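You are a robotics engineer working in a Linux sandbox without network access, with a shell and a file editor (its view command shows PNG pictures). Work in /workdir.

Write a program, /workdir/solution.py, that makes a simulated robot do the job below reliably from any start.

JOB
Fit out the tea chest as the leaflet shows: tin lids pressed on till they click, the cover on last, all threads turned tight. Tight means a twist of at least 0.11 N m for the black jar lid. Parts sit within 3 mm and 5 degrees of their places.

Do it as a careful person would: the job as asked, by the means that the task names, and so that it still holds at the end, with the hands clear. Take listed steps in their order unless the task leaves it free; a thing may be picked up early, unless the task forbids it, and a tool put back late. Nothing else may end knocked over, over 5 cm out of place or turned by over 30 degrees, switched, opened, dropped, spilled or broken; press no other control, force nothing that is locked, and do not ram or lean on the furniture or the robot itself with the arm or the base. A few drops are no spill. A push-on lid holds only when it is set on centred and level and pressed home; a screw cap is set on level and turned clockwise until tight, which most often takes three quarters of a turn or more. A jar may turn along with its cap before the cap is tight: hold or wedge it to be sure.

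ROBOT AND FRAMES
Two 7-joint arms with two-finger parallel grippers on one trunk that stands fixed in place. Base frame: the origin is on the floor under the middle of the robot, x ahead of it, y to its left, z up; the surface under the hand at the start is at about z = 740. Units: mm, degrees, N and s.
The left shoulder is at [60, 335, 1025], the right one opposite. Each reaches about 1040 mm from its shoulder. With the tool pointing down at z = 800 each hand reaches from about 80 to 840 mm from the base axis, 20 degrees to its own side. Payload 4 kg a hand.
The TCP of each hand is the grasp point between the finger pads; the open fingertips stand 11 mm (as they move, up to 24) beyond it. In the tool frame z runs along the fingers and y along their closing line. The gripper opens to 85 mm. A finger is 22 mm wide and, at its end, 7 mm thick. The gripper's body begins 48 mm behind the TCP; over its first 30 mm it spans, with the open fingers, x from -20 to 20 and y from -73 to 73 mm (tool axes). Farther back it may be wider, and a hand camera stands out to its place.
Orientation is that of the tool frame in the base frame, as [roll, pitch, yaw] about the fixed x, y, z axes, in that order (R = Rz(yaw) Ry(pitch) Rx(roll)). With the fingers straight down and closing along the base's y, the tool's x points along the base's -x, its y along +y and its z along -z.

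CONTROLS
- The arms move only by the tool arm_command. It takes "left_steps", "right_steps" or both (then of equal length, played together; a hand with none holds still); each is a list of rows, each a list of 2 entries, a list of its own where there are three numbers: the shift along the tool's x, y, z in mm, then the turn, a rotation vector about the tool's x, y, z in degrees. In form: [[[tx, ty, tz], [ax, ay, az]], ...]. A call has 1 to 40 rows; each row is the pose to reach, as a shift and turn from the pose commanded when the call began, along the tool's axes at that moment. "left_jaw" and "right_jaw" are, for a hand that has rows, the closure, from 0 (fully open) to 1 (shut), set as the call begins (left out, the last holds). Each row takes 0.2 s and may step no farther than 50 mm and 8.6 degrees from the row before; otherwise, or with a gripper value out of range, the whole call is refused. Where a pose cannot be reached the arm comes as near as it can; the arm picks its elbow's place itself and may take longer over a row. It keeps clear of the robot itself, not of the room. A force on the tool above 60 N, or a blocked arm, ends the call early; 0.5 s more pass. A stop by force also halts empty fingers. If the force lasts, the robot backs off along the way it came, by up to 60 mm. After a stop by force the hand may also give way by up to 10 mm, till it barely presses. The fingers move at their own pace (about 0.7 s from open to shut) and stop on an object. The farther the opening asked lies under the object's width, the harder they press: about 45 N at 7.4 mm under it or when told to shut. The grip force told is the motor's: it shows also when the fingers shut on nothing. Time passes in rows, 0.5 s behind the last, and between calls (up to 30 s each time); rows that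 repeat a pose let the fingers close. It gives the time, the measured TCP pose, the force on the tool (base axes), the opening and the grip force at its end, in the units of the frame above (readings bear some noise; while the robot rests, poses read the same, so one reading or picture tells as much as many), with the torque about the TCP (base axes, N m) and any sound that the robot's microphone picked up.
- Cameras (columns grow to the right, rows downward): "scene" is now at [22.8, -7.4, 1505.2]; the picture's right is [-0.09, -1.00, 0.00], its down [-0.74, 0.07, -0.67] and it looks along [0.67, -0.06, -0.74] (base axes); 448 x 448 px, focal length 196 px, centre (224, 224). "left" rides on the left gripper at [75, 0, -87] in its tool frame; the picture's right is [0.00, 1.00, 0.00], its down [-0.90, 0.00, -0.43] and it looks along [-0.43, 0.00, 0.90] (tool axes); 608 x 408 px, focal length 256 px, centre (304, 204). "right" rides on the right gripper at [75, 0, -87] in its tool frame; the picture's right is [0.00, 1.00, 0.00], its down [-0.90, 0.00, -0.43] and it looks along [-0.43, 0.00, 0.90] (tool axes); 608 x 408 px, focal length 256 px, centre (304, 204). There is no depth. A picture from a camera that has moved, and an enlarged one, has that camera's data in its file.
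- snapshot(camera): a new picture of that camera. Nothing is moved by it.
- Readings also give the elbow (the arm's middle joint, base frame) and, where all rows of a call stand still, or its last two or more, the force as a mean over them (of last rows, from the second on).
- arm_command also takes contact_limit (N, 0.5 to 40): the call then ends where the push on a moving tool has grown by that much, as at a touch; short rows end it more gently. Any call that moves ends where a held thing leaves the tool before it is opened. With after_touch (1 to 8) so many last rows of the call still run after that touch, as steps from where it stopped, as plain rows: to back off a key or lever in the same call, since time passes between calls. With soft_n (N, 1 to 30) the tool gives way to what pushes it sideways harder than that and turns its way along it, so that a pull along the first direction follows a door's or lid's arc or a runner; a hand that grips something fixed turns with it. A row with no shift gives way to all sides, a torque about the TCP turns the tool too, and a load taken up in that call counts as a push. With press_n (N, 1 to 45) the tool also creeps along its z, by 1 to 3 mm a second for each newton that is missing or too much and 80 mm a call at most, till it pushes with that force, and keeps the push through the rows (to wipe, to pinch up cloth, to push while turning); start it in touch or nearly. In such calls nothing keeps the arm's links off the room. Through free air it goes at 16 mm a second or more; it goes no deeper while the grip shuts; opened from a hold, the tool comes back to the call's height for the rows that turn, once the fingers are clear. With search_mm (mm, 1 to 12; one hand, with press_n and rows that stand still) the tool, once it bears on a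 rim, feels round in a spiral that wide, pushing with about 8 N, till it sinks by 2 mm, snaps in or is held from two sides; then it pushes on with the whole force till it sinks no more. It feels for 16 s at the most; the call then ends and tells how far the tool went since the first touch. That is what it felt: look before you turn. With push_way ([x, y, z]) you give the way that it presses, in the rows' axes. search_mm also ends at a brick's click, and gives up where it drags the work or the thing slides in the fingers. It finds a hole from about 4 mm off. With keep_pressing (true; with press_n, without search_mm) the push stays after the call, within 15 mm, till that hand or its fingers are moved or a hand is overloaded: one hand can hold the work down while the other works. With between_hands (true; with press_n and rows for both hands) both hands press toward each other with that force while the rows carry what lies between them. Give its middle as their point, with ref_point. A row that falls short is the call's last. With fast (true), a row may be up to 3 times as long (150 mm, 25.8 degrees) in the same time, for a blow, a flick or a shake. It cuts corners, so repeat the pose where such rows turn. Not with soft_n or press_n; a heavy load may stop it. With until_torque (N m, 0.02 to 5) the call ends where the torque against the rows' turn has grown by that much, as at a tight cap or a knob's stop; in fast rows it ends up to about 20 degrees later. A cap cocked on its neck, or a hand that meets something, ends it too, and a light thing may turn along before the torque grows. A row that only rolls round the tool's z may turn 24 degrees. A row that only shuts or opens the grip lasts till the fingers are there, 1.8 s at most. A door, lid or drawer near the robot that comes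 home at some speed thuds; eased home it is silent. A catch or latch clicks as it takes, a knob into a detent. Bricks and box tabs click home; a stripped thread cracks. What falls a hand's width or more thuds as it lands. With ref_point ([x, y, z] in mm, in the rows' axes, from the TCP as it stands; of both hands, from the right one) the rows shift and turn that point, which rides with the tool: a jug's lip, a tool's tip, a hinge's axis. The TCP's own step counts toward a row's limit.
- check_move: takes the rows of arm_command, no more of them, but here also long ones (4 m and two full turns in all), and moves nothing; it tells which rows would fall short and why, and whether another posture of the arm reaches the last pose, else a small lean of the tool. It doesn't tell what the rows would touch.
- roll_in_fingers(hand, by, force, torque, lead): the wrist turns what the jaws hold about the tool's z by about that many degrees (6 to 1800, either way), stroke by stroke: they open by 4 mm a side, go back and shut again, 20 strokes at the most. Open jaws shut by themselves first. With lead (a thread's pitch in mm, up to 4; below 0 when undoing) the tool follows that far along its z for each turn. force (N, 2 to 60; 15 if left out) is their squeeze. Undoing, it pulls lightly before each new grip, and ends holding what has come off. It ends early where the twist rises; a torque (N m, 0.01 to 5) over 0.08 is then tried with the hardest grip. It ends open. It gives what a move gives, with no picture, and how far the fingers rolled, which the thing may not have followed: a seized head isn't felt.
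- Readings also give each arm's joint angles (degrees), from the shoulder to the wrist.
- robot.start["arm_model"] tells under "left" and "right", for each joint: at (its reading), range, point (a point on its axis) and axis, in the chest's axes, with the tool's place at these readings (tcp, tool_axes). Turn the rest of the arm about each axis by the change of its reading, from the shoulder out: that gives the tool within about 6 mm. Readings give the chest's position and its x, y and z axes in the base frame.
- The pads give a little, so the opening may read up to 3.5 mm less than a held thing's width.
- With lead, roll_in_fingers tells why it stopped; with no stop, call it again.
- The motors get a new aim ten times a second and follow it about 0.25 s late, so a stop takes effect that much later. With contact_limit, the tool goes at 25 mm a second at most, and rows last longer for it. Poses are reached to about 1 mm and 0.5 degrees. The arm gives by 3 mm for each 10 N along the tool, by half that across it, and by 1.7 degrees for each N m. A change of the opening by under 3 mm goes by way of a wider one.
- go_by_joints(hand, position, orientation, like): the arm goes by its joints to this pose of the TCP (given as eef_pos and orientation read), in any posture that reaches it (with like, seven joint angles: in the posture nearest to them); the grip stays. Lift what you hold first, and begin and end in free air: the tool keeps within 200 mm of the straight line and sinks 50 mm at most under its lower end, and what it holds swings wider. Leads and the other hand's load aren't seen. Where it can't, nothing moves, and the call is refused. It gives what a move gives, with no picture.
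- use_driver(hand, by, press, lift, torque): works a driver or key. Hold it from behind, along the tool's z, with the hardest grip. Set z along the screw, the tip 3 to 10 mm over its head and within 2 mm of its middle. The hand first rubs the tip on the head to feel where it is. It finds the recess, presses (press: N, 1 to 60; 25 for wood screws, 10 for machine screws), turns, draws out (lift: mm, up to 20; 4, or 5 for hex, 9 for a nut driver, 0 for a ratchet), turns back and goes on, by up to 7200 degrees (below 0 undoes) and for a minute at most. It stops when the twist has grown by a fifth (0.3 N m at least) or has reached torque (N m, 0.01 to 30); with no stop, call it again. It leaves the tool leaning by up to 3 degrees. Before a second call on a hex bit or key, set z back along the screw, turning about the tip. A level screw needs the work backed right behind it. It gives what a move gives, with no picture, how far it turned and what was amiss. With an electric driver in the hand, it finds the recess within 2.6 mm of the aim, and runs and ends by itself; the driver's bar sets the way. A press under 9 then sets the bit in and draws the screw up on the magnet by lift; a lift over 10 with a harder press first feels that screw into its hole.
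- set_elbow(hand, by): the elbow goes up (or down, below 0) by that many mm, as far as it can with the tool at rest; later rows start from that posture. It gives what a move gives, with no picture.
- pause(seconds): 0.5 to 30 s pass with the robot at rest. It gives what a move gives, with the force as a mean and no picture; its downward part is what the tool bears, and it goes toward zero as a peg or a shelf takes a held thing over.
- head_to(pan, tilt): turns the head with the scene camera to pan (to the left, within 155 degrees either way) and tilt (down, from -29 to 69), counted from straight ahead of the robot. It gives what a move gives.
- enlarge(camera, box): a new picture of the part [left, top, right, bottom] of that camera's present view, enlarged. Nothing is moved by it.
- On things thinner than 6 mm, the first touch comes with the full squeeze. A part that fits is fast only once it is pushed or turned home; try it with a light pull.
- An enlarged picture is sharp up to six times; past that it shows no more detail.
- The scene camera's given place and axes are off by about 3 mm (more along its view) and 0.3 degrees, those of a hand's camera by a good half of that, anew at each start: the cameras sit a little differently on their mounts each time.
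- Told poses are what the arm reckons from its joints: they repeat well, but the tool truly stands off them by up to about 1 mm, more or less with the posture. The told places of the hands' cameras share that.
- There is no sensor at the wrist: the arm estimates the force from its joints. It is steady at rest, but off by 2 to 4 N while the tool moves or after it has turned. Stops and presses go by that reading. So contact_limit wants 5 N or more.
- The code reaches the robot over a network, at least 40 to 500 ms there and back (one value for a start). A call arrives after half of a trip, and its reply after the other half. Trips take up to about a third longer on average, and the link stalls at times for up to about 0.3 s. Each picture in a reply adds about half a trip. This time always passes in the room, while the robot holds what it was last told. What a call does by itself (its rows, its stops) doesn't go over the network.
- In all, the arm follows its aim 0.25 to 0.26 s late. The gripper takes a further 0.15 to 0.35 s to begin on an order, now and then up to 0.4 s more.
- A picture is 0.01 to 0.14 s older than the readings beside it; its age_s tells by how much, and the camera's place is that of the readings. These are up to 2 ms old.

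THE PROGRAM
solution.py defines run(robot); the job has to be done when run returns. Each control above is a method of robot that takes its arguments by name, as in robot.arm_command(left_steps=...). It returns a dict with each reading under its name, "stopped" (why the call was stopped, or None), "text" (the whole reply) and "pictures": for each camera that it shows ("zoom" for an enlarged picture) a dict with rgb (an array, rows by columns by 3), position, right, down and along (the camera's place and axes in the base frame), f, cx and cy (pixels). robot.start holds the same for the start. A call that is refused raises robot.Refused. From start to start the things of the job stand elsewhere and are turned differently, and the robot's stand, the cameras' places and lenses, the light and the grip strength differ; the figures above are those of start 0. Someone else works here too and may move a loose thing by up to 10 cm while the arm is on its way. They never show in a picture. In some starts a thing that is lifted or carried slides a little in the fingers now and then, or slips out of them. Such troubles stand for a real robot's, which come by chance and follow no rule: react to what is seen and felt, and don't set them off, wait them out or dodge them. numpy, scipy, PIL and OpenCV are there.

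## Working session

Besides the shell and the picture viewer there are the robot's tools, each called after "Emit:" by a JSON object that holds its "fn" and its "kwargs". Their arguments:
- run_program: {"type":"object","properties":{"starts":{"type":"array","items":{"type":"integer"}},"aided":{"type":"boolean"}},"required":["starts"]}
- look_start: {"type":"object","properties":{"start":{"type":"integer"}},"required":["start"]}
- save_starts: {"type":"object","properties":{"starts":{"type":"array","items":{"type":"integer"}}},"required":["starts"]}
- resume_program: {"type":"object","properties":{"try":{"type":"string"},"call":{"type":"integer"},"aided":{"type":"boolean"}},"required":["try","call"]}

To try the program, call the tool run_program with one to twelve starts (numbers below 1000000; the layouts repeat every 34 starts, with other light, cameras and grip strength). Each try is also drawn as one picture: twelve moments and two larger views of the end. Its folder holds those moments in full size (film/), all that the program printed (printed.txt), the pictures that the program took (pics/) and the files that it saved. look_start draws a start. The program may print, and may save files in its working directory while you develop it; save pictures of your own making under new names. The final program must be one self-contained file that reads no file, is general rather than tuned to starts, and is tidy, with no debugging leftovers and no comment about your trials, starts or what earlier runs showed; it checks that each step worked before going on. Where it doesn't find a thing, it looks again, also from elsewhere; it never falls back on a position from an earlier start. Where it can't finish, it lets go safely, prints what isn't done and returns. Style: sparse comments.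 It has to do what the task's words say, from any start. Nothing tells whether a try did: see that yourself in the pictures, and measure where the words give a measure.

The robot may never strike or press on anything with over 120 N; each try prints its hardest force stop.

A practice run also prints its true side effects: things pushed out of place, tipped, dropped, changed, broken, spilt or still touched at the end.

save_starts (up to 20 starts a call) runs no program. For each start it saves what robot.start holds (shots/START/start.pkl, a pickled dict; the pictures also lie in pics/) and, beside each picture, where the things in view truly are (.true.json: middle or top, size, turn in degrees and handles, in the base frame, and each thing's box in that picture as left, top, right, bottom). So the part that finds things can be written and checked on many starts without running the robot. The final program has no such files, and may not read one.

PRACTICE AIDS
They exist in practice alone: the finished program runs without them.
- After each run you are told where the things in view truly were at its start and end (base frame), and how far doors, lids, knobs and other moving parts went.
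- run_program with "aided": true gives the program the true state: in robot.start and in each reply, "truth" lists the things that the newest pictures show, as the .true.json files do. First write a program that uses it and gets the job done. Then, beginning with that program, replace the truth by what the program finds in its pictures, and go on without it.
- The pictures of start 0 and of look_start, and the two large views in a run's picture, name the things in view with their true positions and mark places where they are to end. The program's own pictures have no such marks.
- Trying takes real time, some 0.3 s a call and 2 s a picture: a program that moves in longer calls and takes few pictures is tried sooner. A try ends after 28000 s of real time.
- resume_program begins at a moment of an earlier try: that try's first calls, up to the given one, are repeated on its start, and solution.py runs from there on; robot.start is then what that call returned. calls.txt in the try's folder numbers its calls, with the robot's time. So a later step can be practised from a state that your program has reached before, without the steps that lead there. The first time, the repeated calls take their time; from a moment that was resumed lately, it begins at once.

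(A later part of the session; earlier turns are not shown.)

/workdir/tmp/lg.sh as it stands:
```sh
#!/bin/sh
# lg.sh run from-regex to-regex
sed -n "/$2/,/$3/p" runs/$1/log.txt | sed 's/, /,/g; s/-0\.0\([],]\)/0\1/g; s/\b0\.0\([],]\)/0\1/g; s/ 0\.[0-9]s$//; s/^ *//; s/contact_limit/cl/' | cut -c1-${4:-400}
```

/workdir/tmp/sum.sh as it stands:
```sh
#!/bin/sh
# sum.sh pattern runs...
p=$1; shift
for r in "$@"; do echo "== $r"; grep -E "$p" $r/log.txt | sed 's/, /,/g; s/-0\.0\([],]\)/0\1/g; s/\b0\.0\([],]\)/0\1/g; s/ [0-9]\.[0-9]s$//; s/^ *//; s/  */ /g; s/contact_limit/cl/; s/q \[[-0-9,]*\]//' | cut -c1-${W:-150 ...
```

Emit:
{"fn": "run_program", "kwargs": {"starts": [35,36,37,38,39,40], "aided": true}}

```text
start 35: the program ran to its end; ended at 663 s after 411 calls; force stops 0; side effects: none; picture: runs/019_start35/film.png
truly, at the start (base frame, mm): tea chest middle [571.0, -76.0, 764.0], turned -94.0 degrees; long divider middle [576.0, 155.0, 767.0], turned -84.0 degrees; short divider middle [535.0, 151.0, 767.0], turned -84.0 degrees; short divider middle [493.0, 146.0, 767.0], turned -84.0 degrees; green tea tin middle [652.0, -250.0, 770.0], turned 160.0 degrees; red tea tin middle [714.0, -353.0, 770.0], turned -173.0 degrees; blue tea tin middle [460.0, -467.0, 770.0], turned -86.0 degrees; yellow tea tin middle [729.0, -137.0, 770.0], turned -174.0 degrees; honey jar middle [463.0, -231.0, 770.0], turned 82.0 degrees; drip cup middle [824.0, 270.0, 765.0], turned 135.0 degrees; strainer basket middle [624.0, 365.0, 762.0], turned -70.0 degrees; chest cover middle [797.0, 77.0, 774.0], turned 161.0 degrees; green tin lid middle [545.0, -527.0, 747.0], turned -49.0 degrees; red tin lid middle [515.0, -347.0, 747.0], turned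 148.0 degrees; blue tin lid middle [698.0, -567.0, 747.0], turned 73.0 degrees; yellow tin lid middle [575.0, -671.0, 747.0], turned 51.0 degrees
truly, at the end (base frame, mm): tea chest middle [571.0, -76.0, 764.0], turned -95.0 degrees; long divider middle [572.0, -77.0, 769.0], turned -95.0 degrees; short divider middle [574.0, -45.0, 769.0], turned -5.0 degrees; short divider middle [569.0, -108.0, 769.0], turned -5.0 degrees; green tea tin middle [606.0, -17.0, 780.0], turned -96.0 degrees; red tea tin middle [601.0, -79.0, 780.0], turned -94.0 degrees; blue tea tin middle [598.0, -141.0, 780.0], turned -92.0 degrees; yellow tea tin middle [544.0, -12.0, 780.0], turned -96.0 degrees; honey jar middle [541.0, -74.0, 780.0], turned -95.0 degrees; drip cup middle [535.0, -136.0, 775.0], turned 41.0 degrees; strainer basket middle [535.0, -136.0, 790.0], turned -105.0 degrees; chest cover middle [571.0, -77.0, 814.0], turned 85.0 degrees; green tin lid middle [606.0, -17.0, 808.0], turned -23.0 degrees; red tin lid middle [601.0, -79.0, 808.0], turned 159.0 degrees; blue tin lid middle [598.0, -141.0, 808.0], turned 99.0 degrees; yellow tin lid middle [544.0, -12.0, 808.0], turned 91.0 degrees

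start 36: the program ran to its end; ended at 2219 s after 723 calls; force stops 0; side effects: none; picture: runs/019_start36/film.png
truly, at the start (base frame, mm): tea chest middle [717.0, 47.0, 764.0], turned -90.0 degrees; long divider middle [791.0, 282.0, 767.0], turned -118.0 degrees; short divider middle [754.0, 302.0, 767.0], turned -118.0 degrees; short divider middle [717.0, 321.0, 767.0], turned -118.0 degrees; green tea tin middle [852.0, 54.0, 770.0], turned 31.0 degrees; red tea tin middle [535.0, 48.0, 770.0], turned 4.0 degrees; blue tea tin middle [513.0, -65.0, 770.0], turned -44.0 degrees; yellow tea tin middle [649.0, -128.0, 770.0], turned -37.0 degrees; honey jar middle [797.0, -233.0, 770.0], turned 157.0 degrees; drip cup middle [622.0, 429.0, 765.0], turned -118.0 degrees; strainer basket middle [741.0, 522.0, 762.0], turned 73.0 degrees; chest cover middle [953.0, 263.0, 774.0], turned 99.0 degrees; green tin lid middle [625.0, -388.0, 747.0], turned 78.0 degrees; red tin lid middle [484.0, -454.0, 747.0], turned 158.0 degrees; blue tin lid middle [725.0, -110.0, 747.0], turned 1.0 degrees; yellow tin lid middle [522.0, -160.0, 747.0], turned -106.0 degrees
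truly, at the end (base frame, mm): tea chest middle [717.0, 48.0, 764.0], turned -93.0 degrees; long divider middle [718.0, 48.0, 769.0], turned 87.0 degrees; short divider middle [719.0, 79.0, 769.0], turned 177.0 degrees; short divider middle [716.0, 16.0, 769.0], turned 177.0 degrees; green tea tin middle [752.0, 109.0, 780.0], turned -92.0 degrees; red tea tin middle [749.0, 46.0, 780.0], turned -93.0 degrees; blue tea tin middle [744.0, -17.0, 780.0], turned -94.0 degrees; yellow tea tin middle [690.0, 111.0, 780.0], turned -94.0 degrees; honey jar middle [686.0, 49.0, 780.0], turned -93.0 degrees; drip cup middle [684.0, -13.0, 775.0], turned -75.0 degrees; strainer basket middle [683.0, -13.0, 790.0], turned 25.0 degrees; chest cover middle [953.0, 263.0, 774.0], turned 99.0 degrees; green tin lid middle [752.0, 109.0, 808.0], turned 75.0 degrees; red tin lid middle [749.0, 46.0, 808.0], turned 141.0 degrees; blue tin lid middle [744.0, -17.0, 808.0], turned -16.0 degrees; yellow tin lid middle [690.0, 111.0, 808.0], turned -108.0 degrees
Stopped: the cover was not found. Not done: cover

start 37: the program ran to its end; ended at 755 s after 416 calls; force stops 0; side effects: none; picture: runs/019_start37/film.png
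truly, at the start (base frame, mm): tea chest middle [696.0, 61.0, 764.0], turned -93.0 degrees; long divider middle [727.0, 276.0, 767.0], turned -102.0 degrees; short divider middle [686.0, 285.0, 767.0], turned -102.0 degrees; short divider middle [645.0, 294.0, 767.0], turned -102.0 degrees; green tea tin middle [834.0, 21.0, 770.0], turned 46.0 degrees; red tea tin middle [559.0, 42.0, 770.0], turned -12.0 degrees; blue tea tin middle [852.0, -100.0, 770.0], turned -54.0 degrees; yellow tea tin middle [631.0, -166.0, 770.0], turned -127.0 degrees; honey jar middle [525.0, -133.0, 770.0], turned 10.0 degrees; drip cup middle [623.0, 495.0, 765.0], turned 83.0 degrees; strainer basket middle [731.0, 430.0, 762.0], turned -125.0 degrees; chest cover middle [910.0, 382.0, 774.0], turned 143.0 degrees; green tin lid middle [527.0, -238.0, 747.0], turned 55.0 degrees; red tin lid middle [731.0, -401.0, 747.0], turned -131.0 degrees; blue tin lid middle [530.0, -339.0, 747.0], turned 94.0 degrees; yellow tin lid middle [746.0, -502.0, 747.0], turned 69.0 degrees
truly, at the end (base frame, mm): tea chest middle [696.0, 61.0, 764.0], turned -93.0 degrees; long divider middle [696.0, 61.0, 769.0], turned -93.0 degrees; short divider middle [698.0, 92.0, 769.0], turned -3.0 degrees; short divider middle [694.0, 29.0, 769.0], turned 177.0 degrees; green tea tin middle [731.0, 121.0, 780.0], turned -82.0 degrees; blue tea tin middle [723.0, -2.0, 780.0], turned -91.0 degrees; yellow tea tin middle [669.0, 126.0, 780.0], turned -93.0 degrees; honey jar middle [666.0, 63.0, 780.0], turned -93.0 degrees; drip cup middle [662.0, 2.0, 775.0], turned 80.0 degrees; strainer basket middle [662.0, 2.0, 790.0], turned -158.0 degrees; chest cover middle [697.0, 61.0, 814.0], turned 87.0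 degrees; green tin lid middle [731.0, 121.0, 808.0], turned 53.0 degrees; red tin lid middle [726.0, 61.0, 808.0], turned -135.0 degrees; blue tin lid middle [723.0, -2.0, 808.0], turned 77.0 degrees; yellow tin lid middle [669.0, 126.0, 808.0], turned -174.0 degrees; black jar lid middle [666.0, 63.0, 808.0], turned -27.0 degrees

start 38: the program ran to its end; ended at 669 s after 422 calls; force stops 0; side effects: none; picture: runs/019_start38/film.png
truly, at the start (base frame, mm): tea chest middle [572.0, 83.0, 764.0], turned -88.0 degrees; long divider middle [577.0, 291.0, 767.0], turned -111.0 degrees; short divider middle [538.0, 306.0, 767.0], turned -111.0 degrees; short divider middle [499.0, 321.0, 767.0], turned -111.0 degrees; green tea tin middle [514.0, -273.0, 770.0], turned 50.0 degrees; red tea tin middle [710.0, -83.0, 770.0], turned 165.0 degrees; blue tea tin middle [785.0, -250.0, 770.0], turned -112.0 degrees; yellow tea tin middle [588.0, -149.0, 770.0], turned 116.0 degrees; honey jar middle [464.0, -179.0, 770.0], turned 143.0 degrees; drip cup middle [610.0, 468.0, 765.0], turned 92.0 degrees; strainer basket middle [700.0, 329.0, 762.0], turned -63.0 degrees; chest cover middle [904.0, 188.0, 774.0], turned -23.0 degrees; green tin lid middle [645.0, -400.0, 747.0], turned 43.0 degrees; red tin lid middle [693.0, -165.0, 747.0], turned 0.0 degrees; blue tin lid middle [673.0, -241.0, 747.0], turned 154.0 degrees; yellow tin lid middle [544.0, -488.0, 747.0], turned -176.0 degrees
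truly, at the end (base frame, mm): tea chest middle [572.0, 83.0, 764.0], turned -88.0 degrees; long divider middle [572.0, 83.0, 769.0], turned -88.0 degrees; short divider middle [572.0, 114.0, 769.0], turned 2.0 degrees; short divider middle [573.0, 51.0, 769.0], turned -178.0 degrees; green tea tin middle [602.0, 146.0, 780.0], turned -89.0 degrees; red tea tin middle [603.0, 83.0, 780.0], turned -89.0 degrees; blue tea tin middle [605.0, 22.0, 780.0], turned -86.0 degrees; yellow tea tin middle [540.0, 144.0, 780.0], turned -88.0 degrees; honey jar middle [542.0, 82.0, 780.0], turned -89.0 degrees; drip cup middle [544.0, 21.0, 775.0], turned 94.0 degrees; strainer basket middle [542.0, 21.0, 790.0], turned -91.0 degrees; chest cover middle [573.0, 83.0, 814.0], turned -88.0 degrees; green tin lid middle [602.0, 146.0, 808.0], turned 45.0 degrees; red tin lid middle [603.0, 83.0, 808.0], turned 2.0 degrees; blue tin lid middle [605.0, 22.0, 808.0], turned 152.0 degrees; yellow tin lid middle [540.0, 144.0, 808.0], turned -174.0 degrees

start 39: the program ran to its end; ended at 911 s after 523 calls; force stops 0; side effects: none; picture: runs/019_start39/film.png
truly, at the start (base frame, mm): tea chest middle [600.0, 1.0, 764.0], turned -88.0 degrees; long divider middle [637.0, 257.0, 767.0], turned -67.0 degrees; short divider middle [598.0, 241.0, 767.0], turned -67.0 degrees; short divider middle [560.0, 225.0, 767.0], turned -67.0 degrees; green tea tin middle [405.0, -287.0, 770.0], turned -91.0 degrees; red tea tin middle [445.0, -78.0, 770.0], turned 69.0 degrees; blue tea tin middle [577.0, -202.0, 770.0], turned -73.0 degrees; yellow tea tin middle [428.0, 51.0, 770.0], turned 117.0 degrees; honey jar middle [776.0, 67.0, 770.0], turned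 43.0 degrees; drip cup middle [617.0, 455.0, 765.0], turned -122.0 degrees; strainer basket middle [509.0, 425.0, 762.0], turned -162.0 degrees; chest cover middle [812.0, 265.0, 774.0], turned 54.0 degrees; green tin lid middle [378.0, -167.0, 747.0], turned 136.0 degrees; red tin lid middle [631.0, -415.0, 747.0], turned -112.0 degrees; blue tin lid middle [778.0, -493.0, 747.0], turned 148.0 degrees; yellow tin lid middle [645.0, -517.0, 747.0], turned 120.0 degrees
truly, at the end (base frame, mm): tea chest middle [599.0, 0.0, 764.0], turned -91.0 degrees; long divider middle [600.0, 0.0, 769.0], turned -91.0 degrees; short divider middle [599.0, -32.0, 769.0], turned -1.0 degrees; short divider middle [601.0, 30.0, 769.0], turned -1.0 degrees; green tea tin middle [633.0, 59.0, 780.0], turned -91.0 degrees; blue tea tin middle [630.0, -64.0, 780.0], turned -91.0 degrees; yellow tea tin middle [569.0, 62.0, 780.0], turned -89.0 degrees; honey jar middle [569.0, -1.0, 780.0], turned -92.0 degrees; drip cup middle [568.0, -62.0, 775.0], turned -92.0 degrees; strainer basket middle [567.0, -63.0, 790.0], turned -177.0 degrees; chest cover middle [600.0, -1.0, 814.0], turned 89.0 degrees; green tin lid middle [633.0, 59.0, 808.0], turned 159.0 degrees; red tin lid middle [631.0, -2.0, 808.0], turned -112.0 degrees; blue tin lid middle [630.0, -64.0, 808.0], turned 117.0 degrees; yellow tin lid middle [569.0, 62.0, 808.0], turned 119.0 degrees; black jar lid middle [569.0, -1.0, 808.0], turned 147.0 degrees

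start 40: the program ran to its end; ended at 854 s after 394 calls; force stops 0; side effects: none; picture: runs/019_start40/film.png
truly, at the start (base frame, mm): tea chest middle [593.0, -12.0, 764.0], turned -15.0 degrees; long divider middle [612.0, 219.0, 767.0], turned -52.0 degrees; short divider middle [578.0, 193.0, 767.0], turned -52.0 degrees; short divider middle [545.0, 167.0, 767.0], turned -52.0 degrees; green tea tin middle [480.0, -354.0, 770.0], turned 135.0 degrees; red tea tin middle [631.0, -214.0, 770.0], turned 127.0 degrees; blue tea tin middle [706.0, -306.0, 770.0], turned 81.0 degrees; yellow tea tin middle [460.0, -155.0, 770.0], turned -19.0 degrees; honey jar middle [689.0, -433.0, 770.0], turned 5.0 degrees; drip cup middle [624.0, 437.0, 765.0], turned 51.0 degrees; strainer basket middle [825.0, 302.0, 762.0], turned 103.0 degrees; chest cover middle [869.0, 123.0, 774.0], turned 59.0 degrees; green tin lid middle [595.0, -521.0, 747.0], turned -100.0 degrees; red tin lid middle [369.0, -364.0, 747.0], turned -61.0 degrees; blue tin lid middle [750.0, -214.0, 747.0], turned 10.0 degrees; yellow tin lid middle [820.0, -536.0, 747.0], turned -5.0 degrees
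truly, at the end (base frame, mm): tea chest middle [593.0, -12.0, 764.0], turned -15.0 degrees; long divider middle [594.0, -11.0, 769.0], turned -15.0 degrees; short divider middle [624.0, -20.0, 769.0], turned -105.0 degrees; short divider middle [563.0, -4.0, 769.0], turned -105.0 degrees; green tea tin middle [542.0, 33.0, 780.0], turned -16.0 degrees; red tea tin middle [601.0, 18.0, 780.0], turned -14.0 degrees; blue tea tin middle [662.0, 2.0, 780.0], turned -13.0 degrees; yellow tea tin middle [525.0, -27.0, 780.0], turned -16.0 degrees; honey jar middle [586.0, -42.0, 780.0], turned -15.0 degrees; drip cup middle [646.0, -58.0, 775.0], turned 52.0 degrees; strainer basket middle [645.0, -58.0, 790.0], turned 88.0 degrees; chest cover middle [593.0, -12.0, 814.0], turned -15.0 degrees; green tin lid middle [542.0, 33.0, 808.0], turned -99.0 degrees; red tin lid middle [601.0, 18.0, 808.0], turned -60.0 degrees; blue tin lid middle [662.0, 2.0, 808.0], turned 41.0 degrees; yellow tin lid middle [525.0, -27.0, 808.0], turned -65.0 degrees
```

```bash
cd /workdir && W=150 tmp/sum.sh 'TROUBLE|SLID|DETOUR|STANDUP|EXAMINED|STRAIGHTEN|PRESSED|Traceback' runs/019_*; grep -E 'LABEL' runs/019_start37/log.txt
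```

```text
== runs/019_start35
SLID left short divider [ 1.6 0. -0.5 -0. -0.5 0.1]
PRESSED left short divider -0.6
SLID right short divider [ 2.4 0. -0.8 0. -0.8 -0.1]
PRESSED right short divider -0.8
TROUBLE the drip cup was not found
== runs/019_start36
PRESSED left short divider 0.2
SLID right short divider [-0.7 -0. 1.9 -0. 0.2 0. ]
SLID right short divider [-0. 0.1 1.6 0. 1.9 -0.1]
PRESSED right short divider 0.4
SLID black jar lid [-0.3 -0. 2.9 -0. -2.3 -0. ]
SLID strainer [-0.7 -0. 2.4 0. 0.9 0. ]
DETOUR green tin inf 33.4 [500. 66.]
SLID green tin [ 0.4 0. 0.1 -0. 2.3 -0. ]
SLID green tin [ 0.5 0. -1.2 -0. 0.2 -0. ]
SLID blue lid [ 3.4 -0. -0.7 0. -6.8 0. ]
SLID blue lid [ 0.2 -0. 0.1 0. -2.3 0. ]
TROUBLE the tea chest was not found
SLID cover [-2.1 0.1 -0.4 0. 1. -0. ]
EXAMINED cover [956. 265.] 4 0.0 0 False
EXAMINED cover [728. 120.] 4 0.0 0 False
EXAMINED cover [718. 49.] 4 0.0 0 False
TROUBLE the cover was not found
EXAMINED cover [956. 266.] 4 0.0 0 False
EXAMINED cover [728. 120.] 4 0.0 0 False
EXAMINED cover [718. 49.] 4 0.0 0 False
TROUBLE the cover was not found
EXAMINED cover [956. 265.] 4 0.0 0 False
EXAMINED cover [728. 120.] 4 0.0 0 False
EXAMINED cover [718. 49.] 4 0.0 0 False
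TROUBLE the cover was not found
EXAMINED cover [957. 265.] 4 0.0 0 False
EXAMINED cover [728. 120.] 4 0.0 0 False
EXAMINED cover [718. 49.] 4 0.0 0 False
TROUBLE the cover was not found
EXAMINED cover [957. 266.] 4 0.0 0 False
EXAMINED cover [728. 120.] 4 0.0 0 False
EXAMINED cover [718. 49.] 4 0.0 0 False
TROUBLE the cover was not found
EXAMINED cover [956. 266.] 4 0.0 0 False
EXAMINED cover [728. 120.] 4 0.0 0 False
EXAMINED cover [718. 49.] 4 0.0 0 False
TROUBLE the cover was not found
EXAMINED cover [956. 265.] 4 0.0 0 False
EXAMINED cover [728. 120.] 4 0.0 0 False
EXAMINED cover [718. 49.] 4 0.0 0 False
TROUBLE the cover was not found
TROUBLE the cover was not found
== runs/019_start37
SLID left short divider [ 1.6 0. -0.6 0. -0.4 0.1]
PRESSED left short divider -0.7
PRESSED right short divider -0.6
DETOUR green tin inf 32.7 [500. 30.]
SLID green tin [0.4 0. 0.1 0. 2.4 0. ]
SLID green tin [ 0.5 -0. -1.3 0. 0.1 0. ]
== runs/019_start38
PRESSED left short divider -0.7
SLID right short divider [ 2.2 -0.1 -0.8 -0. -0.7 -0. ]
PRESSED right short divider -0.6
STRAIGHTEN blue tin
TROUBLE the cover was not found
== runs/019_start39
SLID left short divider [ 1.7 -0.1 3.3 -0. -0.3 -0.2]
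PRESSED left short divider -1.2
SLID right short divider [ 2.2 0.1 -0.6 0. -1.1 0. ]
PRESSED right short divider -1.3
SLID honey jar [-0.6 -0. 3.3 -0.1 -2.9 0.1]
TROUBLE the left arm did not get through
EXAMINED yellow tin [374. 24.] 4 0.73 568 (array([343.8, 8.8,765.1]),90)
STANDUP yellow tin 53.4 7.3 18.4
SLID yellow tin [ 0.1 -0. -2.2 -0. -29.5 -0. ]
EXAMINED yellow tin [428. 36.] 4 0.79 690 (array([432.6, 31.1,769.9]),0)
TROUBLE the red tin is not in the fingers
EXAMINED red tin [418. -93.] 4 0.79 689 (array([418.1,-92.5,768.8]),0)
TROUBLE the right arm did not get through
EXAMINED red tin [418. -93.] 4 0.81 689 (array([418.1,-93.2,768.5]),1)
SLID green lid [-0.6 -0. 1.1 -0. -1.5 0. ]
SLID green lid [ 0.4 0. -1. 0. -2.5 -0. ]
TROUBLE the cover was not found
== runs/019_start40
PRESSED left short divider -0.5
PRESSED right short divider -0.5
SLID green tin [-0. -0. 4.6 0.1 0.2 -0. ]
SLID yellow lid [ 0.2 0.1 -0.6 0. 2.7 0. ]
LABEL tea chest -93 1
LABEL honey jar 11 1
LABEL yellow tin -127 6
LABEL blue tin -56 6
LABEL red tin -11 5
LABEL green tin 36 133
LABEL green tin 36 133
LABEL green tin 36 133
```

```bash
cd /workdir && tmp/lg.sh 019_start36 'CHECKPOINT cover call' 'CHECKPOINT cover 1' 200; echo; tmp/lg.sh 019_start39 'CHECKPOINT yellow tin call' 'CHECKPOINT blue tin' 260 | grep -v FOUND | head -40
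```

```text
CHECKPOINT cover call 399
PLAN cover 55.2 left 40
#400 t772.7 r  24 {'jaw': 0.0} [480.5,-529.7,1081.9] F [0.7,-0.6,-0.6] w 84.7 0.0 q [15,73,-5,85,18]
#401 t778.7 l  22 {'jaw': 0.55} [947.2,263.3,865.2] F [0.7,-0.1,1.3] w 37.6 0.1 q [29,35,-17,39,-15]
fit183 p160 cover d [-1.26,5.19,2.27,0,0,-1.89] at [953.5,262.4,742.3] 98.6 share 0.67 n 208 
#403 t780.9 l  4  [942.3,261.2,839.7] F [-1.2,-0.5,-1.1] w 37.6 0.0 q [26,39,-18,34,-11]
#404 t783.4 l  8 {'cl': 8} [942.5,261.1,814.1] F [1.3,1.8,2.4] w 37.6 0.0 q [26,40,-18,32,-11]
fit184 p161 cover d [1.53,-0.47,0.21,0,0,0.01] at [954.3,264.0,740.2] 98.6 share 0.67 n 203 
#406 t785.3 l  1 {'jaw': 0.84} [942.6,261.2,814.6] F [1.2,-0.2,1.8] w 23.9 34.4 q [26,40,-18,32,-11]
fit185 p162 cover d [0.09,0.17,0.25,0,0,-0.01] at [954.2,264.1,740.2] 98.6 share 0.62 n 223 
fit186 p162 cover HELD d [1.19,0.55,-1.65,-0.19,-0.79,-0.09] at [953.3,263.2,742.0] 98.6 share 0.75 n 226 
fit187 p162 cover HELD d [-2.85,0.14,0.19,0,-8.94,-0.01] at [955.5,264.2,738.2] 98.6 share 0.47 n 214 BAD
fit188 p162 cover HELD d [5.46,0.01,-0.02,0,6.63,-0.03] at [952.6,263.8,743.6] 98.6 share 0.37 n 234 BAD
fit189 p162 cover HELD d [4.43,0.38,-2.53,0.02,-2.72,0.12] at [978.4,267.3,749.8] 98.5 share 0.32 n 158 BAD
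fit190 p162 cover HELD d [1.42,0.47,-2.97,0.01,6.36,0.1] at [934.6,260.9,745.5] 98.6 share 0.22 n 212 BAD
#408 t788.9 l  8  [942.3,261.8,903.4] F [1.6,-2.2,-2.2] w 23.9 35.2 q [26,35,-16,41,-11]
fit191 p163 cover HELD d [-0.65,0.22,-0.72,-0.11,0.96,0.03] at [953.4,263.6,830.7] 98.5 share 0.79 n 225 
fit192 p163 cover HELD d [-0.68,0.22,-0.74,-0.11,-11.0,0.04] at [953.4,263.6,830.7] 98.5 share 0.82 n 214 
fit193 p163 cover HELD d [5.26,0.02,0.06,-0.01,6.75,0.05] at [951.9,263.7,834.1] 98.6 share 0.38 n 234 BAD
fit194 p163 cover HELD d [4.41,0.04,-2.17,0,-4.74,0.02] at [975.0,267.0,838.8] 98.5 share 0.33 n 159 BAD
fit195 p163 cover HELD d [-0.16,0.18,-1.98,0.01,2.92,0.04] at [930.3,260.4,835.7] 98.6 share 0.23 n 210 BAD
#410 t793.5 l  14  [705.4,48.3,903.1] F [2.3,-0.9,-1.7] w 23.9 35.1 q [32,88,-12,16,-19]
fit196 p164 cover HELD d [-0.67,0.24,-0.73,-0.1,0.97,0.03] at [716.4,47.5,830.6] 87.3 share 0.79 n 229 
fit197 p164 cover HELD d [-0.72,0.24,-0.77,-0.09,-10.97,0.04] at [716.4,47.5,830.6] 87.3 share 0.84 n 214 
fit198 p164 cover HELD d [4.96,-0.03,-0.03,0,7.05,0.06] at [714.9,47.9,833.8] 87.4 share 0.38 n 234 BAD
fit199 p164 cover HELD d [4.2,0,-2.18,-0.01,-5.55,-0.09] at [737.3,46.7,838.1] 87.4 share 0.36 n 159 BAD
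fit200 p164 cover HELD d [-0.89,0.18,-0.68,-0.03,-3.08,0.22] at [687.6,49.2,836.7] 87.3 share 0.46 n 211 BAD
fit201 p165 tea chest d [2.15,-0.48,1.02,0,0,-0.26] at [717.4,46.6,741.0] -92.9 share 0.54 n 545 
#413 t797.4 l  6  [705.3,46.3,872.7] F [-0.3,-0.7,-2.2] w 23.9 35.1 q [31,89,-12,11,-19]
fit202 p166 tea chest d [-0.35,-0.28,0.94,0,0,-0.08] at [717.4,46.9,740.9] -93.0 share 0.42 n 521 BAD
TROUBLE the tea chest was not found
#415 t800.0 l  5  [705.6,45.9,903.2] F [0.5,-1.2,-1.0] w 23.9 34.9 q [32,88,-12,15,-19]
#416 t803.6 l  14  [942.6,261.4,902.7] F [1.0,-0.9,-1.0] w 23.9 34.7 q [26,36,-16,41,-11]
fit203 p167 cover HELD d [-2.1,0.14,-0.4,0.01,0.95,-0.03] at [952.8,263.2,828.9] 98.4 share 0.82 n 224 
SLID cover [-2.1  0.1 -0.4  0.   1.  -0. ]
#418 t805.9 l  4  [943.8,262.4,886.2] F [1.2,-1.1,-2.6] w 23.9 34.7 q [26,34,-16,42,-12]
#419 t811.0 l  22 {'cl': 7} [943.7,261.5,815.9] F [-1.0,-0.4,0] w 23.9 34.5 q [25,37,-17,34,-12] TOUCH
#420 t812.4 l  1 {'jaw': 0.65} [944.0,261.6,816.3] F [-1.5,0.2,2.0] w 30.0 0.1 q [25,37,-17,34,-12]
#421 t814.2 l  5  [944.0,262.4,845.2] F [-0.3,1.3,1.6] w 30.0 0.0 q [25,36,-16,37,-12]
#422 t816.2 l  6 {'jaw': 0.0} [943.3,261.8,881.0] F [-0.9,-0.9,0] w 85.1 0.0 q [25,35,-16,40,-12]
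CHECKPOINT cover 1 call 422

CHECKPOINT yellow tin call 192
#193 t333.4 l  12 {'jaw': 0.0} [463.4,18.3,872.8] F [0.9,-1.9,-1.6] w 85.2 0.0 q [0,88,0,54,7]
fit79 p77 yellow tin d [-0.64,-0.68,-1.32,0,0,0] at [428.9,50.8,738.7] 0.0 share 0.90 n 186 
LABEL yellow tin 117 6
PLAN yellow tin 5.5 left 0
#195 t337.1 l  9 {'jaw': 0.25} [428.6,50.4,864.8] F [0,0,-1.6] w 64.3 0.1 q [-5,98,3,49,22]
fit80 p78 yellow tin d [0.61,0.07,-0.75,0,0,0] at [429.0,50.9,739.3] 116.5 share 0.99 n 186 
#197 t339.1 l  4  [429.1,50.0,834.9] F [0.7,0.3,0.1] w 64.3 0.0 q [-4,100,4,44,22]
#198 t341.5 l  9 {'cl': 8} [428.8,50.0,800.3] F [1.1,-0.6,-1.9] w 64.3 0.0 q [-4,101,4,39,21]
fit81 p79 yellow tin d [0.39,0.05,-0.92,0,0,0] at [429.0,50.9,739.1] 116.5 share 0.95 n 186 
#200 t343.2 l  1 {'jaw': 0.53} [428.9,50.0,801.3] F [1.7,1.2,-0.5] w 49.9 37.5 q [-4,101,5,39,22]
fit82 p80 yellow tin d [0.52,0.14,-1.02,0,0,0] at [428.8,50.9,739.0] 116.5 share 0.96 n 186 
fit83 p80 yellow tin HELD d [-0.47,0.01,1.0,-0.08,0.04,0] at [428.7,50.8,739.0] 116.5 share 0.95 n 186 
#202 t346.2 l  8  [429.4,50.2,890.0] F [0.2,0.4,-1.4] w 40.3 0.1 q [-6,96,4,53,22] stopped in row 8 (left hand): the held thing left the tool; the commanded pose is now the measured one
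TROUBLE the left arm did not get through
#203 t347.4 l  1 {'jaw': 0.41} [429.4,50.2,890.0] F [-0.1,0.8,-0.5] w 50.4 0.1 q [-6,96,4,53,22]
#204 t348.2 l  1  [429.4,50.2,890.0] F [0.6,0.2,-0.7] w 50.4 0.0 q [-6,96,4,53,22]
CHECKPOINT yellow tin 1 call 204
#205 t353.3 l  19 {'jaw': 0.0} [480.1,530.3,1079.4] F [0.5,-0.3,-1.6] w 85.2 0.0 q [18,74,-6,85,29]
#213 t361.4 r  20 {'jaw': 0.0} [374.0,-23.2,903.2] F [-0.9,-1.6,-0.7] w 85.2 0.1 q [6,100,-3,53,-131]
#216 t368.6 r  25 {'jaw': 0.0} [381.0,37.5,903.2] F [-1.6,-0.1,-0.1] w 85.2 0.1 q [-31,89,21,60,-6]
#219 t375.2 r  19 {'jaw': 0.0} [301.5,22.5,903.9] F [0.6,-3.6,-1.3] w 85.2 0.0 q [-60,101,38,62,73]
fit84 p89 yellow tin d [0,0,0,0,0,0] at [371.3,22.1,765.1] 17.3 share 0.59 n 108 
EXAMINED yellow tin [374.  24.] 4 0.73 568 (array([343.8,  8.8,765.1]),90)
STANDUP yellow tin 53.4 7.3 18.4
PLAN yellow tin 53.4 right 48
#222 t389.4 r  15 {'jaw': 0.25} [313.4,1.8,865.3] F [3.2,-7.6,1.5] w 64.3 0.1 q [-42,130,90,74,49]
fit85 p94 yellow tin d [-0.91,1.14,-0.02,0,0,0.93] at [370.0,22.9,765.0] 18.2 share 0.89 n 186 
#224 t391.1 r  4  [313.1,0,834.7] F [1.1,-6.0,1.2] w 64.3 0.0 q [-40,132,95,74,42]
#225 t394.4 r  13 {'cl': 8} [313.1,0.7,780.4] F [0.2,-1.7,-0.3] w 64.3 0.1 q [-36,131,102,76,34]
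fit86 p95 yellow tin d [-0.04,-0.13,-0.22,0,0,-0.18] at [370.0,22.7,764.8] 18.1 share 0.96 n 186 
#227 t396.1 r  1 {'jaw': 0.53} [313.0,0.7,780.6] F [-0.3,-1.4,0.1] w 49.7 36.6 q [-36,131,102,76,34]
fit87 p96 yellow tin d [0.88,0.02,-0.32,0,0,0.05] at [370.2,22.8,764.7] 18.1 share 0.94 n 186 
#229 t398.6 r  8  [313.1,0.1,868.1] F [-1.4,-1.9,1.1] w 49.7 36.3 q [-43,131,90,73,49]
fit88 p97 yellow tin HELD d [-0.4,-0.01,0.95,0.01,0.63,0.01] at [369.9,21.9,851.3] 17.8 share 0.97 n 186 
#231 t404.8 r  26  [436.0,22.2,888.9] F [-0.1,4.8,-3.6] w 49.2 43.8 q [-67,90,14,51,80]
fit89 p98 yellow tin HELD d [-2.86,0.02,-1.03,0,3.83,-0.02] at [427.7,36.8,827.9] -89.6 share 0.47 n 144 BAD
fit90 p98 yellow tin HELD d [-2.79,-0.04,-0.8,0,-5.0,0] at [426.2,39.2,828.3] -89.6 share 0.43 n 144 BAD
fit91 p98 yellow tin HELD d [-1.51,0.03,-2.41,0,-5.92,-0.01] at [437.1,20.6,830.2] -89.6 share 0.62 n 167 
fit92 p98 yellow tin HELD d [-4.96,-0.01,2.49,0,-0.05,-0.01] at [419.0,51.7,829.7] -89.6 share 0.35 n 144 BAD
```

```bash
cd /workdir && tmp/lg.sh 019_start39 '#231 ' 'CHECKPOINT green tin' 220 | grep -v -E 'FOUND|HELD' | head -75
```

```text
#231 t404.8 r  26  [436.0,22.2,888.9] F [-0.1,4.8,-3.6] w 49.2 43.8 q [-67,90,14,51,80]
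SLID yellow tin [  0.1  -0.   -2.2  -0.  -29.5  -0. ]
#233 t407.3 r  6  [437.7,19.5,862.5] F [0,4.1,-4.5] w 49.2 43.8 q [-75,85,8,55,98]
#234 t412.0 r  22 {'cl': 7} [437.0,20.6,795.9] F [0.4,0.6,1.9] w 49.2 43.4 q [-72,82,11,55,103] TOUCH
#235 t413.3 r  1 {'jaw': 0.34} [437.0,20.6,795.8] F [0.8,0.2,1.0] w 55.9 0.1 q [-72,82,11,55,103]
#236 t414.9 r  5  [437.5,20.6,825.8] F [0.8,2.0,1.6] w 55.9 0.1 q [-73,83,10,55,101]
#237 t416.7 r  6 {'jaw': 0.0} [437.8,20.6,860.8] F [-0.6,0.7,0.8] w 85.2 0.1 q [-75,85,8,55,98]
#238 t420.6 r  16 {'jaw': 0.0} [404.1,77.0,904.2] F [-2.8,0.1,2.4] w 85.2 0.0 q [-37,79,26,66,50]
#241 t427.6 r  21 {'jaw': 0.0} [474.2,42.8,902.7] F [-2.5,4.5,2.1] w 85.2 0.0 q [-6,74,4,65,-44]
#244 t434.2 r  19 {'jaw': 0.0} [421.5,-13.8,902.7] F [-1.7,1.0,1.6] w 85.2 0.2 q [19,93,-11,57,-135]
fit94 p100 yellow tin d [0,0,0,0,0,0] at [432.8,31.2,739.4] 0.3 share 0.66 n 186 
EXAMINED yellow tin [428.  36.] 4 0.79 690 (array([432.6, 31.1,769.9]),0)
#247 t444.4 r  8 {'jaw': 0.0} [432.4,-15.6,873.5] F [-2.4,1.6,1.5] w 85.2 0.0 q [14,93,-10,54,-120]
fit95 p105 yellow tin d [-0.14,0.47,-0.54,0,0,0] at [432.5,31.6,739.5] 0.3 share 0.85 n 186 
LABEL yellow tin 14 8
PLAN yellow tin 6.5 right 0
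#249 t449.8 r  19 {'jaw': 0.25} [432.4,30.8,865.1] F [-1.8,3.5,1.9] w 64.1 0.0 q [-11,86,9,55,-37]
fit96 p106 yellow tin d [0.21,-0.48,-0.27,0,0,0] at [432.8,30.9,739.7] 13.8 share 0.97 n 186 
#251 t451.6 r  4  [432.6,31.1,834.1] F [-3.6,3.7,1.7] w 64.1 0.1 q [-11,88,9,51,-37]
#252 t454.0 r  9 {'cl': 8} [432.7,31.3,800.3] F [0.2,-0.4,-0.4] w 64.1 0.0 q [-10,89,10,46,-38]
fit97 p107 yellow tin d [-0.19,0.08,-0.02,0,0,0] at [432.7,30.9,740.0] 13.8 share 0.91 n 186 
#254 t455.5 r  1 {'jaw': 0.53} [432.8,31.4,801.0] F [0.6,-0.2,0.1] w 49.9 38.2 q [-10,89,10,46,-38]
fit98 p108 yellow tin d [-0.05,0,-0.31,0,0,0] at [432.7,30.9,739.7] 13.8 share 0.91 n 186 
#256 t458.0 r  8  [432.7,31.4,889.5] F [0.3,0.2,-1.3] w 49.9 38.2 q [-12,84,8,58,-36]
#258 t462.7 r  19  [569.8,60.5,888.0] F [1.2,-2.2,0.4] w 49.9 37.6 q [13,51,-10,76,-122]
fit102 p111 tea chest d [-0.2,-0.53,-0.09,0,0,-0.14] at [598.9,-1.3,739.9] -91.0 share 0.68 n 674 
#261 t465.1 r  5  [569.0,60.4,859.3] F [2.5,-1.2,0.2] w 49.9 38.1 q [13,54,-11,72,-122]
fit103 p112 tea chest d [-0.17,0.11,0.1,0,0,0.05] at [599.0,-1.2,740.1] -90.9 share 0.69 n 618 
#263 t466.6 r  2  [568.4,62.0,852.7] F [0.7,-1.3,-0.4] w 49.9 38.0 q [13,54,-11,71,-122]
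#264 t471.2 r  19 {'cl': 8} [569.0,61.6,811.1] F [0,-1.1,1.3] w 49.9 37.8 q [12,56,-11,66,-122] TOUCH
LOWERED yellow tin [-0.3 -0.1  0.1 -0.2 -0.  -0.3]
#265 t472.4 r  1 {'jaw': 0.34} [569.0,61.6,811.1] F [0.2,-0.7,0.6] w 56.4 0.1 q [12,56,-11,66,-122]
#266 t474.0 r  5  [568.3,61.9,841.4] F [1.1,-0.8,1.9] w 56.4 0.1 q [13,55,-11,70,-122]
#267 t475.8 r  6 {'jaw': 0.0} [568.1,61.7,876.1] F [0.6,-0.2,0.6] w 85.2 0.0 q [13,52,-11,74,-122]
fit104 p113 tea chest d [0.26,0.13,0.13,0,0,0.08] at [599.2,-1.4,740.1] -90.8 share 0.76 n 771 
fit105 p114 yellow tin d [0.06,-0.2,-0.35,0,0,0] at [568.7,61.3,749.7] -91.2 share 1.00 n 72 
RESULT yellow tin [-0.  -0.3 -0.   0.  -0.  -0.3]
CHECKPOINT blue tin call 269
#270 t480.3 r  14 {'jaw': 0.0} [564.0,-248.9,873.3] F [1.5,-1.8,-0.1] w 85.2 0.1 q [17,89,-12,55,-103]
fit106 p115 blue tin d [0.63,1.38,-0.14,0,0,0] at [576.3,-202.0,739.9] -0.0 share 0.78 n 186 
LABEL blue tin -73 5
PLAN blue tin 4.9 right 0
#272 t485.9 r  20 {'jaw': 0.25} [576.4,-202.8,864.2] F [0.1,-0.6,-0.2] w 64.3 0.0 q [-11,83,8,57,-18]
fit107 p116 blue tin d [0.54,0.6,-0.62,0,0,0] at [577.0,-202.4,739.4] -73.0 share 0.92 n 186 
#274 t487.6 r  4  [576.9,-202.1,834.9] F [-0.3,0.4,-0.9] w 64.3 0.1 q [-10,84,9,53,-19]
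#275 t490.0 r  9 {'cl': 8} [577.0,-202.6,800.4] F [1.7,1.0,-0.1] w 64.3 0.1 q [-9,86,9,48,-19]
fit108 p117 blue tin d [-0.27,-0.4,-0.34,0,0,0] at [576.9,-202.2,739.7] -73.0 share 0.91 n 186 
#277 t491.9 r  1 {'jaw': 0.53} [577.2,-202.6,801.0] F [1.7,0.8,0.5] w 49.9 36.9 q [-9,86,9,48,-19]
fit109 p118 blue tin d [0.53,-0.47,-0.35,0,0,0] at [576.7,-202.8,739.7] -73.0 share 0.92 n 186 
#279 t494.7 r  8  [577.7,-202.5,889.4] F [-0.9,0.8,0.9] w 49.9 36.8 q [-10,81,7,60,-17]
#281 t497.6 r  10  [628.3,-63.5,888.7] F [1.0,0.5,0.3] w 49.9 37.0 q [-5,55,4,73,-43]
fit113 p121 tea chest d [-0.37,0.8,0.04,0,0,0.01] at [600.0,-0.9,740.0] -90.8 share 0.73 n 464 
#284 t500.1 r  5  [631.5,-63.5,859.1] F [-0.5,1.0,-0.1] w 49.9 37.1 q [-4,57,4,69,-43]
fit114 p122 tea chest d [-0.2,0.02,-0.24,0,0,-0.05] at [600.0,-0.7,739.8] -90.9 share 0.78 n 466 
#286 t501.7 r  2  [630.5,-63.3,853.0] F [-0.3,2.0,-0.3] w 49.9 36.5 q [-4,57,4,68,-43]
#287 t506.6 r  19 {'cl': 8} [630.7,-62.9,811.3] F [1.0,-1.2,-0.5] w 49.9 37.0 q [-4,60,4,63,-43] TOUCH
LOWERED blue tin [-0.6  0.   0.2 -0.1  0.2 -0.1]
#288 t507.4 r  1  [630.3,-64.0,811.1] F [1.1,-0.9,-1.0] w 49.9 37.3 q [-4,60,4,63,-43]
#289 t508.6 r  1 {'jaw': 0.34} [630.3,-64.1,811.0] F [1.4,-1.4,-1.3] w 56.4 0.0 q [-4,60,4,63,-43]
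#290 t510.2 r  5  [630.3,-64.1,841.0] F [1.3,-0.5,-1.2] w 56.4 0.1 q [-4,58,3,67,-43]
#291 t512.1 r  6 {'jaw': 0.0} [630.6,-63.6,876.2] F [-0.5,0.4,0.5] w 85.2 0.0 q [-4,56,3,71,-42]
fit115 p123 tea chest d [0.61,-0.01,0.05,0,0,-0.21] at [600.1,-1.4,740.0] -91.1 share 0.74 n 865 
fit116 p124 blue tin d [0.08,0.05,-0.6,0,0,0] at [629.9,-64.0,749.4] -91.2 share 1.00 n 72 
RESULT blue tin [ 0.1  0.3  0.   0.  -0.  -0.1]
CHECKPOINT red tin call 293
#294 t516.3 r  12 {'jaw': 0.0} [469.9,-118.5,873.2] F [0.8,-1.9,0.6] w 85.2 0.1 q [6,98,-4,50,-83]
fit117 p125 red tin d [-1.42,0.01,-0.7,0,0,0] at [445.0,-77.5,739.3] 0.0 share 0.90 n 186 
LABEL red tin 68 8
PLAN red tin 21.4 right 0
#296 t520.3 r  8 {'jaw': 0.25} [445.2,-77.7,864.9] F [1.5,-2.4,-1.3] w 64.3 0.1 q [8,99,-5,49,-95]
fit118 p126 red tin d [-0.02,0.01,-0.28,0,0,0] at [445.2,-77.9,739.7] 67.5 share 0.94 n 186 
#298 t522.0 r  4  [444.8,-78.3,834.6] F [1.4,-2.0,0.9] w 64.3 0.0 q [8,101,-6,44,-95]
#299 t524.4 r  9 {'cl': 8} [445.2,-77.9,800.5] F [-1.0,0.9,0] w 64.3 0.0 q [7,102,-7,39,-94]
fit119 p127 red tin d [0.17,0.06,-0.15,0,0,0] at [445.2,-77.8,739.9] 67.5 share 0.91 n 186 
#301 t526.1 r  1 {'jaw': 0.53} [445.4,-77.9,800.7] F [-1.0,0.9,0] w 49.7 35.6 q [7,102,-7,39,-94]
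```

```bash
cd /workdir && tmp/lg.sh 019_start39 '#301 ' 'LOWERED red tin' 250 | grep -v -E 'FOUND|HELD' | head -45
```

```text
#301 t526.1 r  1 {'jaw': 0.53} [445.4,-77.9,800.7] F [-1.0,0.9,0] w 49.7 35.6 q [7,102,-7,39,-94]
fit120 p128 red tin d [-0.02,0.21,-0.12,0,0,0] at [445.1,-77.8,739.9] 67.5 share 0.90 n 186 
#303 t528.7 r  8  [445.1,-77.8,889.3] F [-0.4,-0.8,-0.4] w 40.1 0.0 q [9,97,-5,53,-95]
TROUBLE the red tin is not in the fingers
#304 t529.9 r  1 {'jaw': 0.41} [445.1,-77.9,889.0] F [-0.2,-0.5,-0.1] w 50.4 0.2 q [9,97,-5,53,-95]
#305 t530.8 r  1  [445.1,-77.9,889.0] F [-0.2,-0.6,-0.1] w 50.4 0.1 q [9,97,-5,53,-95]
CHECKPOINT red tin 1 call 305
#306 t535.6 r  18 {'jaw': 0.0} [479.8,-530.6,1078.7] F [1.2,-1.8,1.0] w 85.2 0.1 q [32,74,-12,86,-84]
#314 t544.1 l  22 {'jaw': 0.0} [465.0,-93.1,902.9] F [-1.5,1.7,-2.5] w 85.2 0.1 q [3,67,-2,69,-44]
#317 t550.5 l  21 {'jaw': 0.0} [396.2,-133.9,903.2] F [0.9,1.0,-2.5] w 85.2 0.0 q [-25,70,19,68,53]
#320 t557.8 l  23 {'jaw': 0.0} [481.3,530.0,1079.6] F [-1.2,0.5,-2.0] w 85.2 0.1 q [3,73,-1,84,54]
#321 t565.7 r  36 {'jaw': 0.0} [395.6,-50.8,901.2] F [0.1,-4.4,0.2] w 85.2 0.1 q [-26,100,15,54,65]
fit122 p137 red tin d [0,0,0,0,0,0] at [418.3,-92.5,738.3] -37.1 share 0.95 n 186 
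EXAMINED red tin [418. -93.] 4 0.79 689 (array([418.1,-92.5,768.8]),0)
#324 t577.9 r  8 {'jaw': 0.0} [394.9,-50.9,873.4] F [0.2,-2.8,-0.4] w 85.2 0.0 q [-25,102,17,50,64]
fit123 p142 red tin d [-0.37,-0.15,-0.29,0,0,0] at [417.8,-92.4,739.7] -37.1 share 0.85 n 186 
LABEL red tin -37 137
#326 t583.7 r  23 {'jaw': 0.0} [463.4,-104.3,873.8] F [-1.8,0.7,0.6] w 85.2 0.0 q [10,98,-6,50,-38]
fit124 p143 red tin d [-0.13,-0.78,-0.78,0,0,0] at [417.1,-92.8,739.2] -37.1 share 0.90 n 186 
LABEL red tin 69 7
PLAN red tin 21.9 right 0
#328 t588.1 r  13 {'jaw': 0.25} [417.5,-93.0,864.8] F [0,-1.0,-1.3] w 64.3 0.1 q [23,106,-15,47,-85]
fit125 p144 red tin d [-0.02,0.42,-0.24,0,0,0] at [417.1,-92.8,739.8] 68.9 share 0.89 n 186 
#330 t589.8 r  4  [417.4,-92.7,835.0] F [-0.3,-0.4,0.3] w 64.3 0.1 q [21,107,-17,42,-83]
#331 t592.3 r  9 {'cl': 8} [417.1,-92.7,801.2] F [-0.4,1.0,-0.4] w 64.3 0.0 q [20,109,-19,37,-81]
fit126 p145 red tin d [0.34,-0.15,-0.32,0,0,0] at [417.4,-92.6,739.7] 68.9 share 0.94 n 186 
#333 t594.0 r  1 {'jaw': 0.53} [417.0,-92.7,801.3] F [0.1,1.1,-0.2] w 49.2 35.9 q [20,109,-19,37,-81]
fit127 p146 red tin d [-0.08,0.32,-0.42,0,0,0] at [417.1,-92.7,739.6] 68.9 share 0.96 n 186 
#335 t597.0 r  8  [416.9,-93.0,889.3] F [-0.4,1.4,-0.2] w 40.3 0.1 q [24,104,-14,51,-86] stopped in row 8 (right hand): the held thing left the tool; the commanded pose is now the measured one
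TROUBLE the right arm did not get through
#336 t598.3 r  1 {'jaw': 0.41} [416.9,-93.0,889.2] F [-0.4,1.4,-0.1] w 50.4 0.1 q [24,104,-14,51,-86]
#337 t599.1 r  1  [416.9,-93.0,889.2] F [-0.3,1.2,-0.1] w 50.4 0.0 q [24,104,-14,51,-86]
CHECKPOINT red tin 2 call 337
#338 t603.8 r  18 {'jaw': 0.0} [479.6,-530.2,1079.9] F [-0.2,-1.0,0.3] w 85.2 0.0 q [46,75,-17,87,-69]
#346 t611.8 l  22 {'jaw': 0.0} [458.8,-117.3,903.1] F [-1.1,1.1,-1.6] w 85.2 0.0 q [-8,63,6,70,-22]
#349 t618.0 l  21 {'jaw': 0.0} [377.3,-114.8,904.0] F [1.2,3.1,-0.1] w 85.2 0.1 q [-38,76,27,68,75]
#352 t627.7 l  36 {'jaw': 0.0} [418.9,-45.5,903.1] F [1.1,-0.7,1.0] w 85.2 0.2 q [22,84,-14,62,-123]
fit129 p155 red tin d [0,0,0,0,0,0] at [417.8,-93.4,738.0] -62.3 share 0.86 n 186 
EXAMINED red tin [418. -93.] 4 0.81 689 (array([418.1,-93.2,768.5]),1)
#355 t638.6 l  8 {'jaw': 0.0} [418.0,-45.5,873.9] F [1.2,0.4,-0.8] w 85.2 0.2 q [22,86,-15,58,-123]
fit130 p160 red tin d [0.12,0.96,-1.08,0,0,0] at [419.0,-92.8,738.9] -62.3 share 0.87 n 186 
LABEL red tin 67 137
#357 t644.0 l  21 {'jaw': 0.0} [459.9,-115.8,873.6] F [1.0,0.3,0] w 85.2 0.1 q [-8,65,6,66,-22]
fit131 p161 red tin d [0.47,-1.24,-1.28,0,0,0] at [418.1,-93.3,738.7] -62.3 share 0.89 n 186 
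LABEL red tin 68 5
```

```bash
cd /workdir && for r in 019_start35 019_start38 019_start39; do grep -B4 'TROUBLE the \(cover\|drip cup\)' runs/$r/log.txt | cut -c1-150; grep -A40 'TROUBLE the \(cover\|drip cup\)' runs/$r/log.txt | grep -m2 'fit.*\(cover\|cup\) d' | cut -c1-150; done; for r in runs/01[2-69]_*; do sed -n '/CHECKPOINT cover call/,$p' $r/log.txt | grep -v HELD | grep fit | sed -E 's/.*p[0-9]+ (tea |)([a-z]{2})[a-z]* d.*share 0?([.0-9]+) n ([0-9]+).*/\2\3/' | head -8 | tr '\n' ' '; echo; done | grep .
```

```text
    fit46 p47 drip cup d [-2.57, -0.31, -0.06, 0.0, 0.0, 0.0] at [823.8, 269.6, 739.9] 0.0 share 0.95 n 248  0.2s
  #116 t183.8 l  4  [819.0, 270.3, 835.6] F [0.1, 0.2, -1.5] w 64.0 0.0 q [-8, 41, 10, 60, -9]
  #117 t186.1 l  9 {'contact_limit': 8} [819.7, 270.1, 802.9] F [-0.2, -1.1, 0.5] w 64.0 0.1 q [-7, 42, 10, 56, -9]
    fit47 p48 drip cup d [-2.6, -5.05, 1.34, 0.0, -0.0, -0.0] at [821.2, 264.5, 741.3] 0.0 share 0.03 n 248 BAD 0.1s
TROUBLE the drip cup was not found
    fit48 p56 drip cup d [-3.1, 0.46, 0.27, 0.0, 0.0, -0.0] at [887.3, 263.6, 740.3] -0.0 share 1.00 n 248  0.1s
    fit49 p57 drip cup d [0.25, -0.29, 0.06, 0.0, 0.0, -0.0] at [887.6, 263.4, 740.1] -0.0 share 0.92 n 216  0.1s
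PLAN cover 41.6 left 30
  #388 t621.3 r  24 {'jaw': 0.0} [480.6, -529.1, 1081.8] F [0.1, 0.2, -1.7] w 85.2 0.0 q [24, 74, -8, 85, 14]
  #389 t626.5 l  20 {'jaw': 0.55} [888.6, 190.1, 865.0] F [1.9, -1.4, -1.6] w 38.4 0.0 q [-21, 38, 25, 47, -11]
    fit165 p155 cover d [-0.0, 16.97, 0.4, 0.0, -0.0, 2.97] at [891.0, 173.0, 740.4] 159.8 share 0.26 n 192 BAD 0.2s
TROUBLE the cover was not found
    fit166 p163 cover d [-3.8, -1.74, 0.76, -0.0, -0.0, 0.23] at [842.9, 191.3, 740.8] 159.8 share 0.75 n 237  0.2s
    fit167 p164 cover d [0.01, 0.29, 0.32, -0.0, -0.0, 0.01] at [842.7, 191.0, 740.3] 159.8 share 0.85 n 200  0.1s
CHECKPOINT cover call 490
PLAN cover 23.5 left 15
  #491 t864.9 l  14 {'jaw': 0.55} [810.5, 266.2, 865.1] F [0.8, 1.5, -0.9] w 37.9 0.2 q [-9, 41, 9, 62, -2]
    fit190 p214 cover d [11.8, -15.95, 0.02, -0.0, 0.0, -5.75] at [835.0, 266.0, 740.0] 48.0 share 0.03 n 265 BAD 0.3s
TROUBLE the cover was not found
    fit191 p222 cover d [-2.63, 2.37, -0.12, -0.0, 0.0, 0.21] at [868.5, 300.2, 739.9] 54.2 share 0.78 n 240  0.3s
    fit192 p223 cover d [0.01, -0.08, -0.15, -0.0, 0.0, -0.0] at [868.6, 300.2, 739.9] 54.2 share 0.79 n 215  0.1s
co.39     self.fit(thing)   File "solution.py", line 1315, in fit 
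co.74 co.81 co.86 ch.59 co.68 
co.75 co.87 co.87 ch.71 co.74 
co.68 co.77 co.83 ch.75 co.71 
co.71 co.83 co.87 ch.66 co.70 
co.78 co.86 co.86 ch.68 co.71 
co.63 co.71 co.83 ch.63 co.60 
co.68 co.86 co.81 ch.76 ch.67 co.73 
co.79 co.86 co.85 ch.72 ch.62 co.71 
co.72 co.81 co.83 ch.62 ch.59 co.75 
co.74 co.81 co.86 ch.53 ch.44 co.69 
co.65 co.77 co.78 ch.72 ch.67 co.70 
co.67 co.82 co.77 ch.66 ch.62 co.70 
co.70 co.83 co.86 ch.58 ch.53 co.76 
co.67 co.72 co.81 ch.65 ch.54 co.65 
co.64 co.75 co.81 ch.68 ch.63 co.70 
co.76 co.86 co.86 ch.76 ch.67 co.80 
co.67 co.67 co.62 ch.54 ch.42 
co.66 co.78 co.77 ch.65 ch.58 co.69 
co.26 co.75 co.85 co.83 ch.79 ch.65 co.70 
co.03 co.78 co.79 co.83 ch.73 ch.66 co.72 
co.68 co.73 co.80 ch.66 ch.54 co.68 
```

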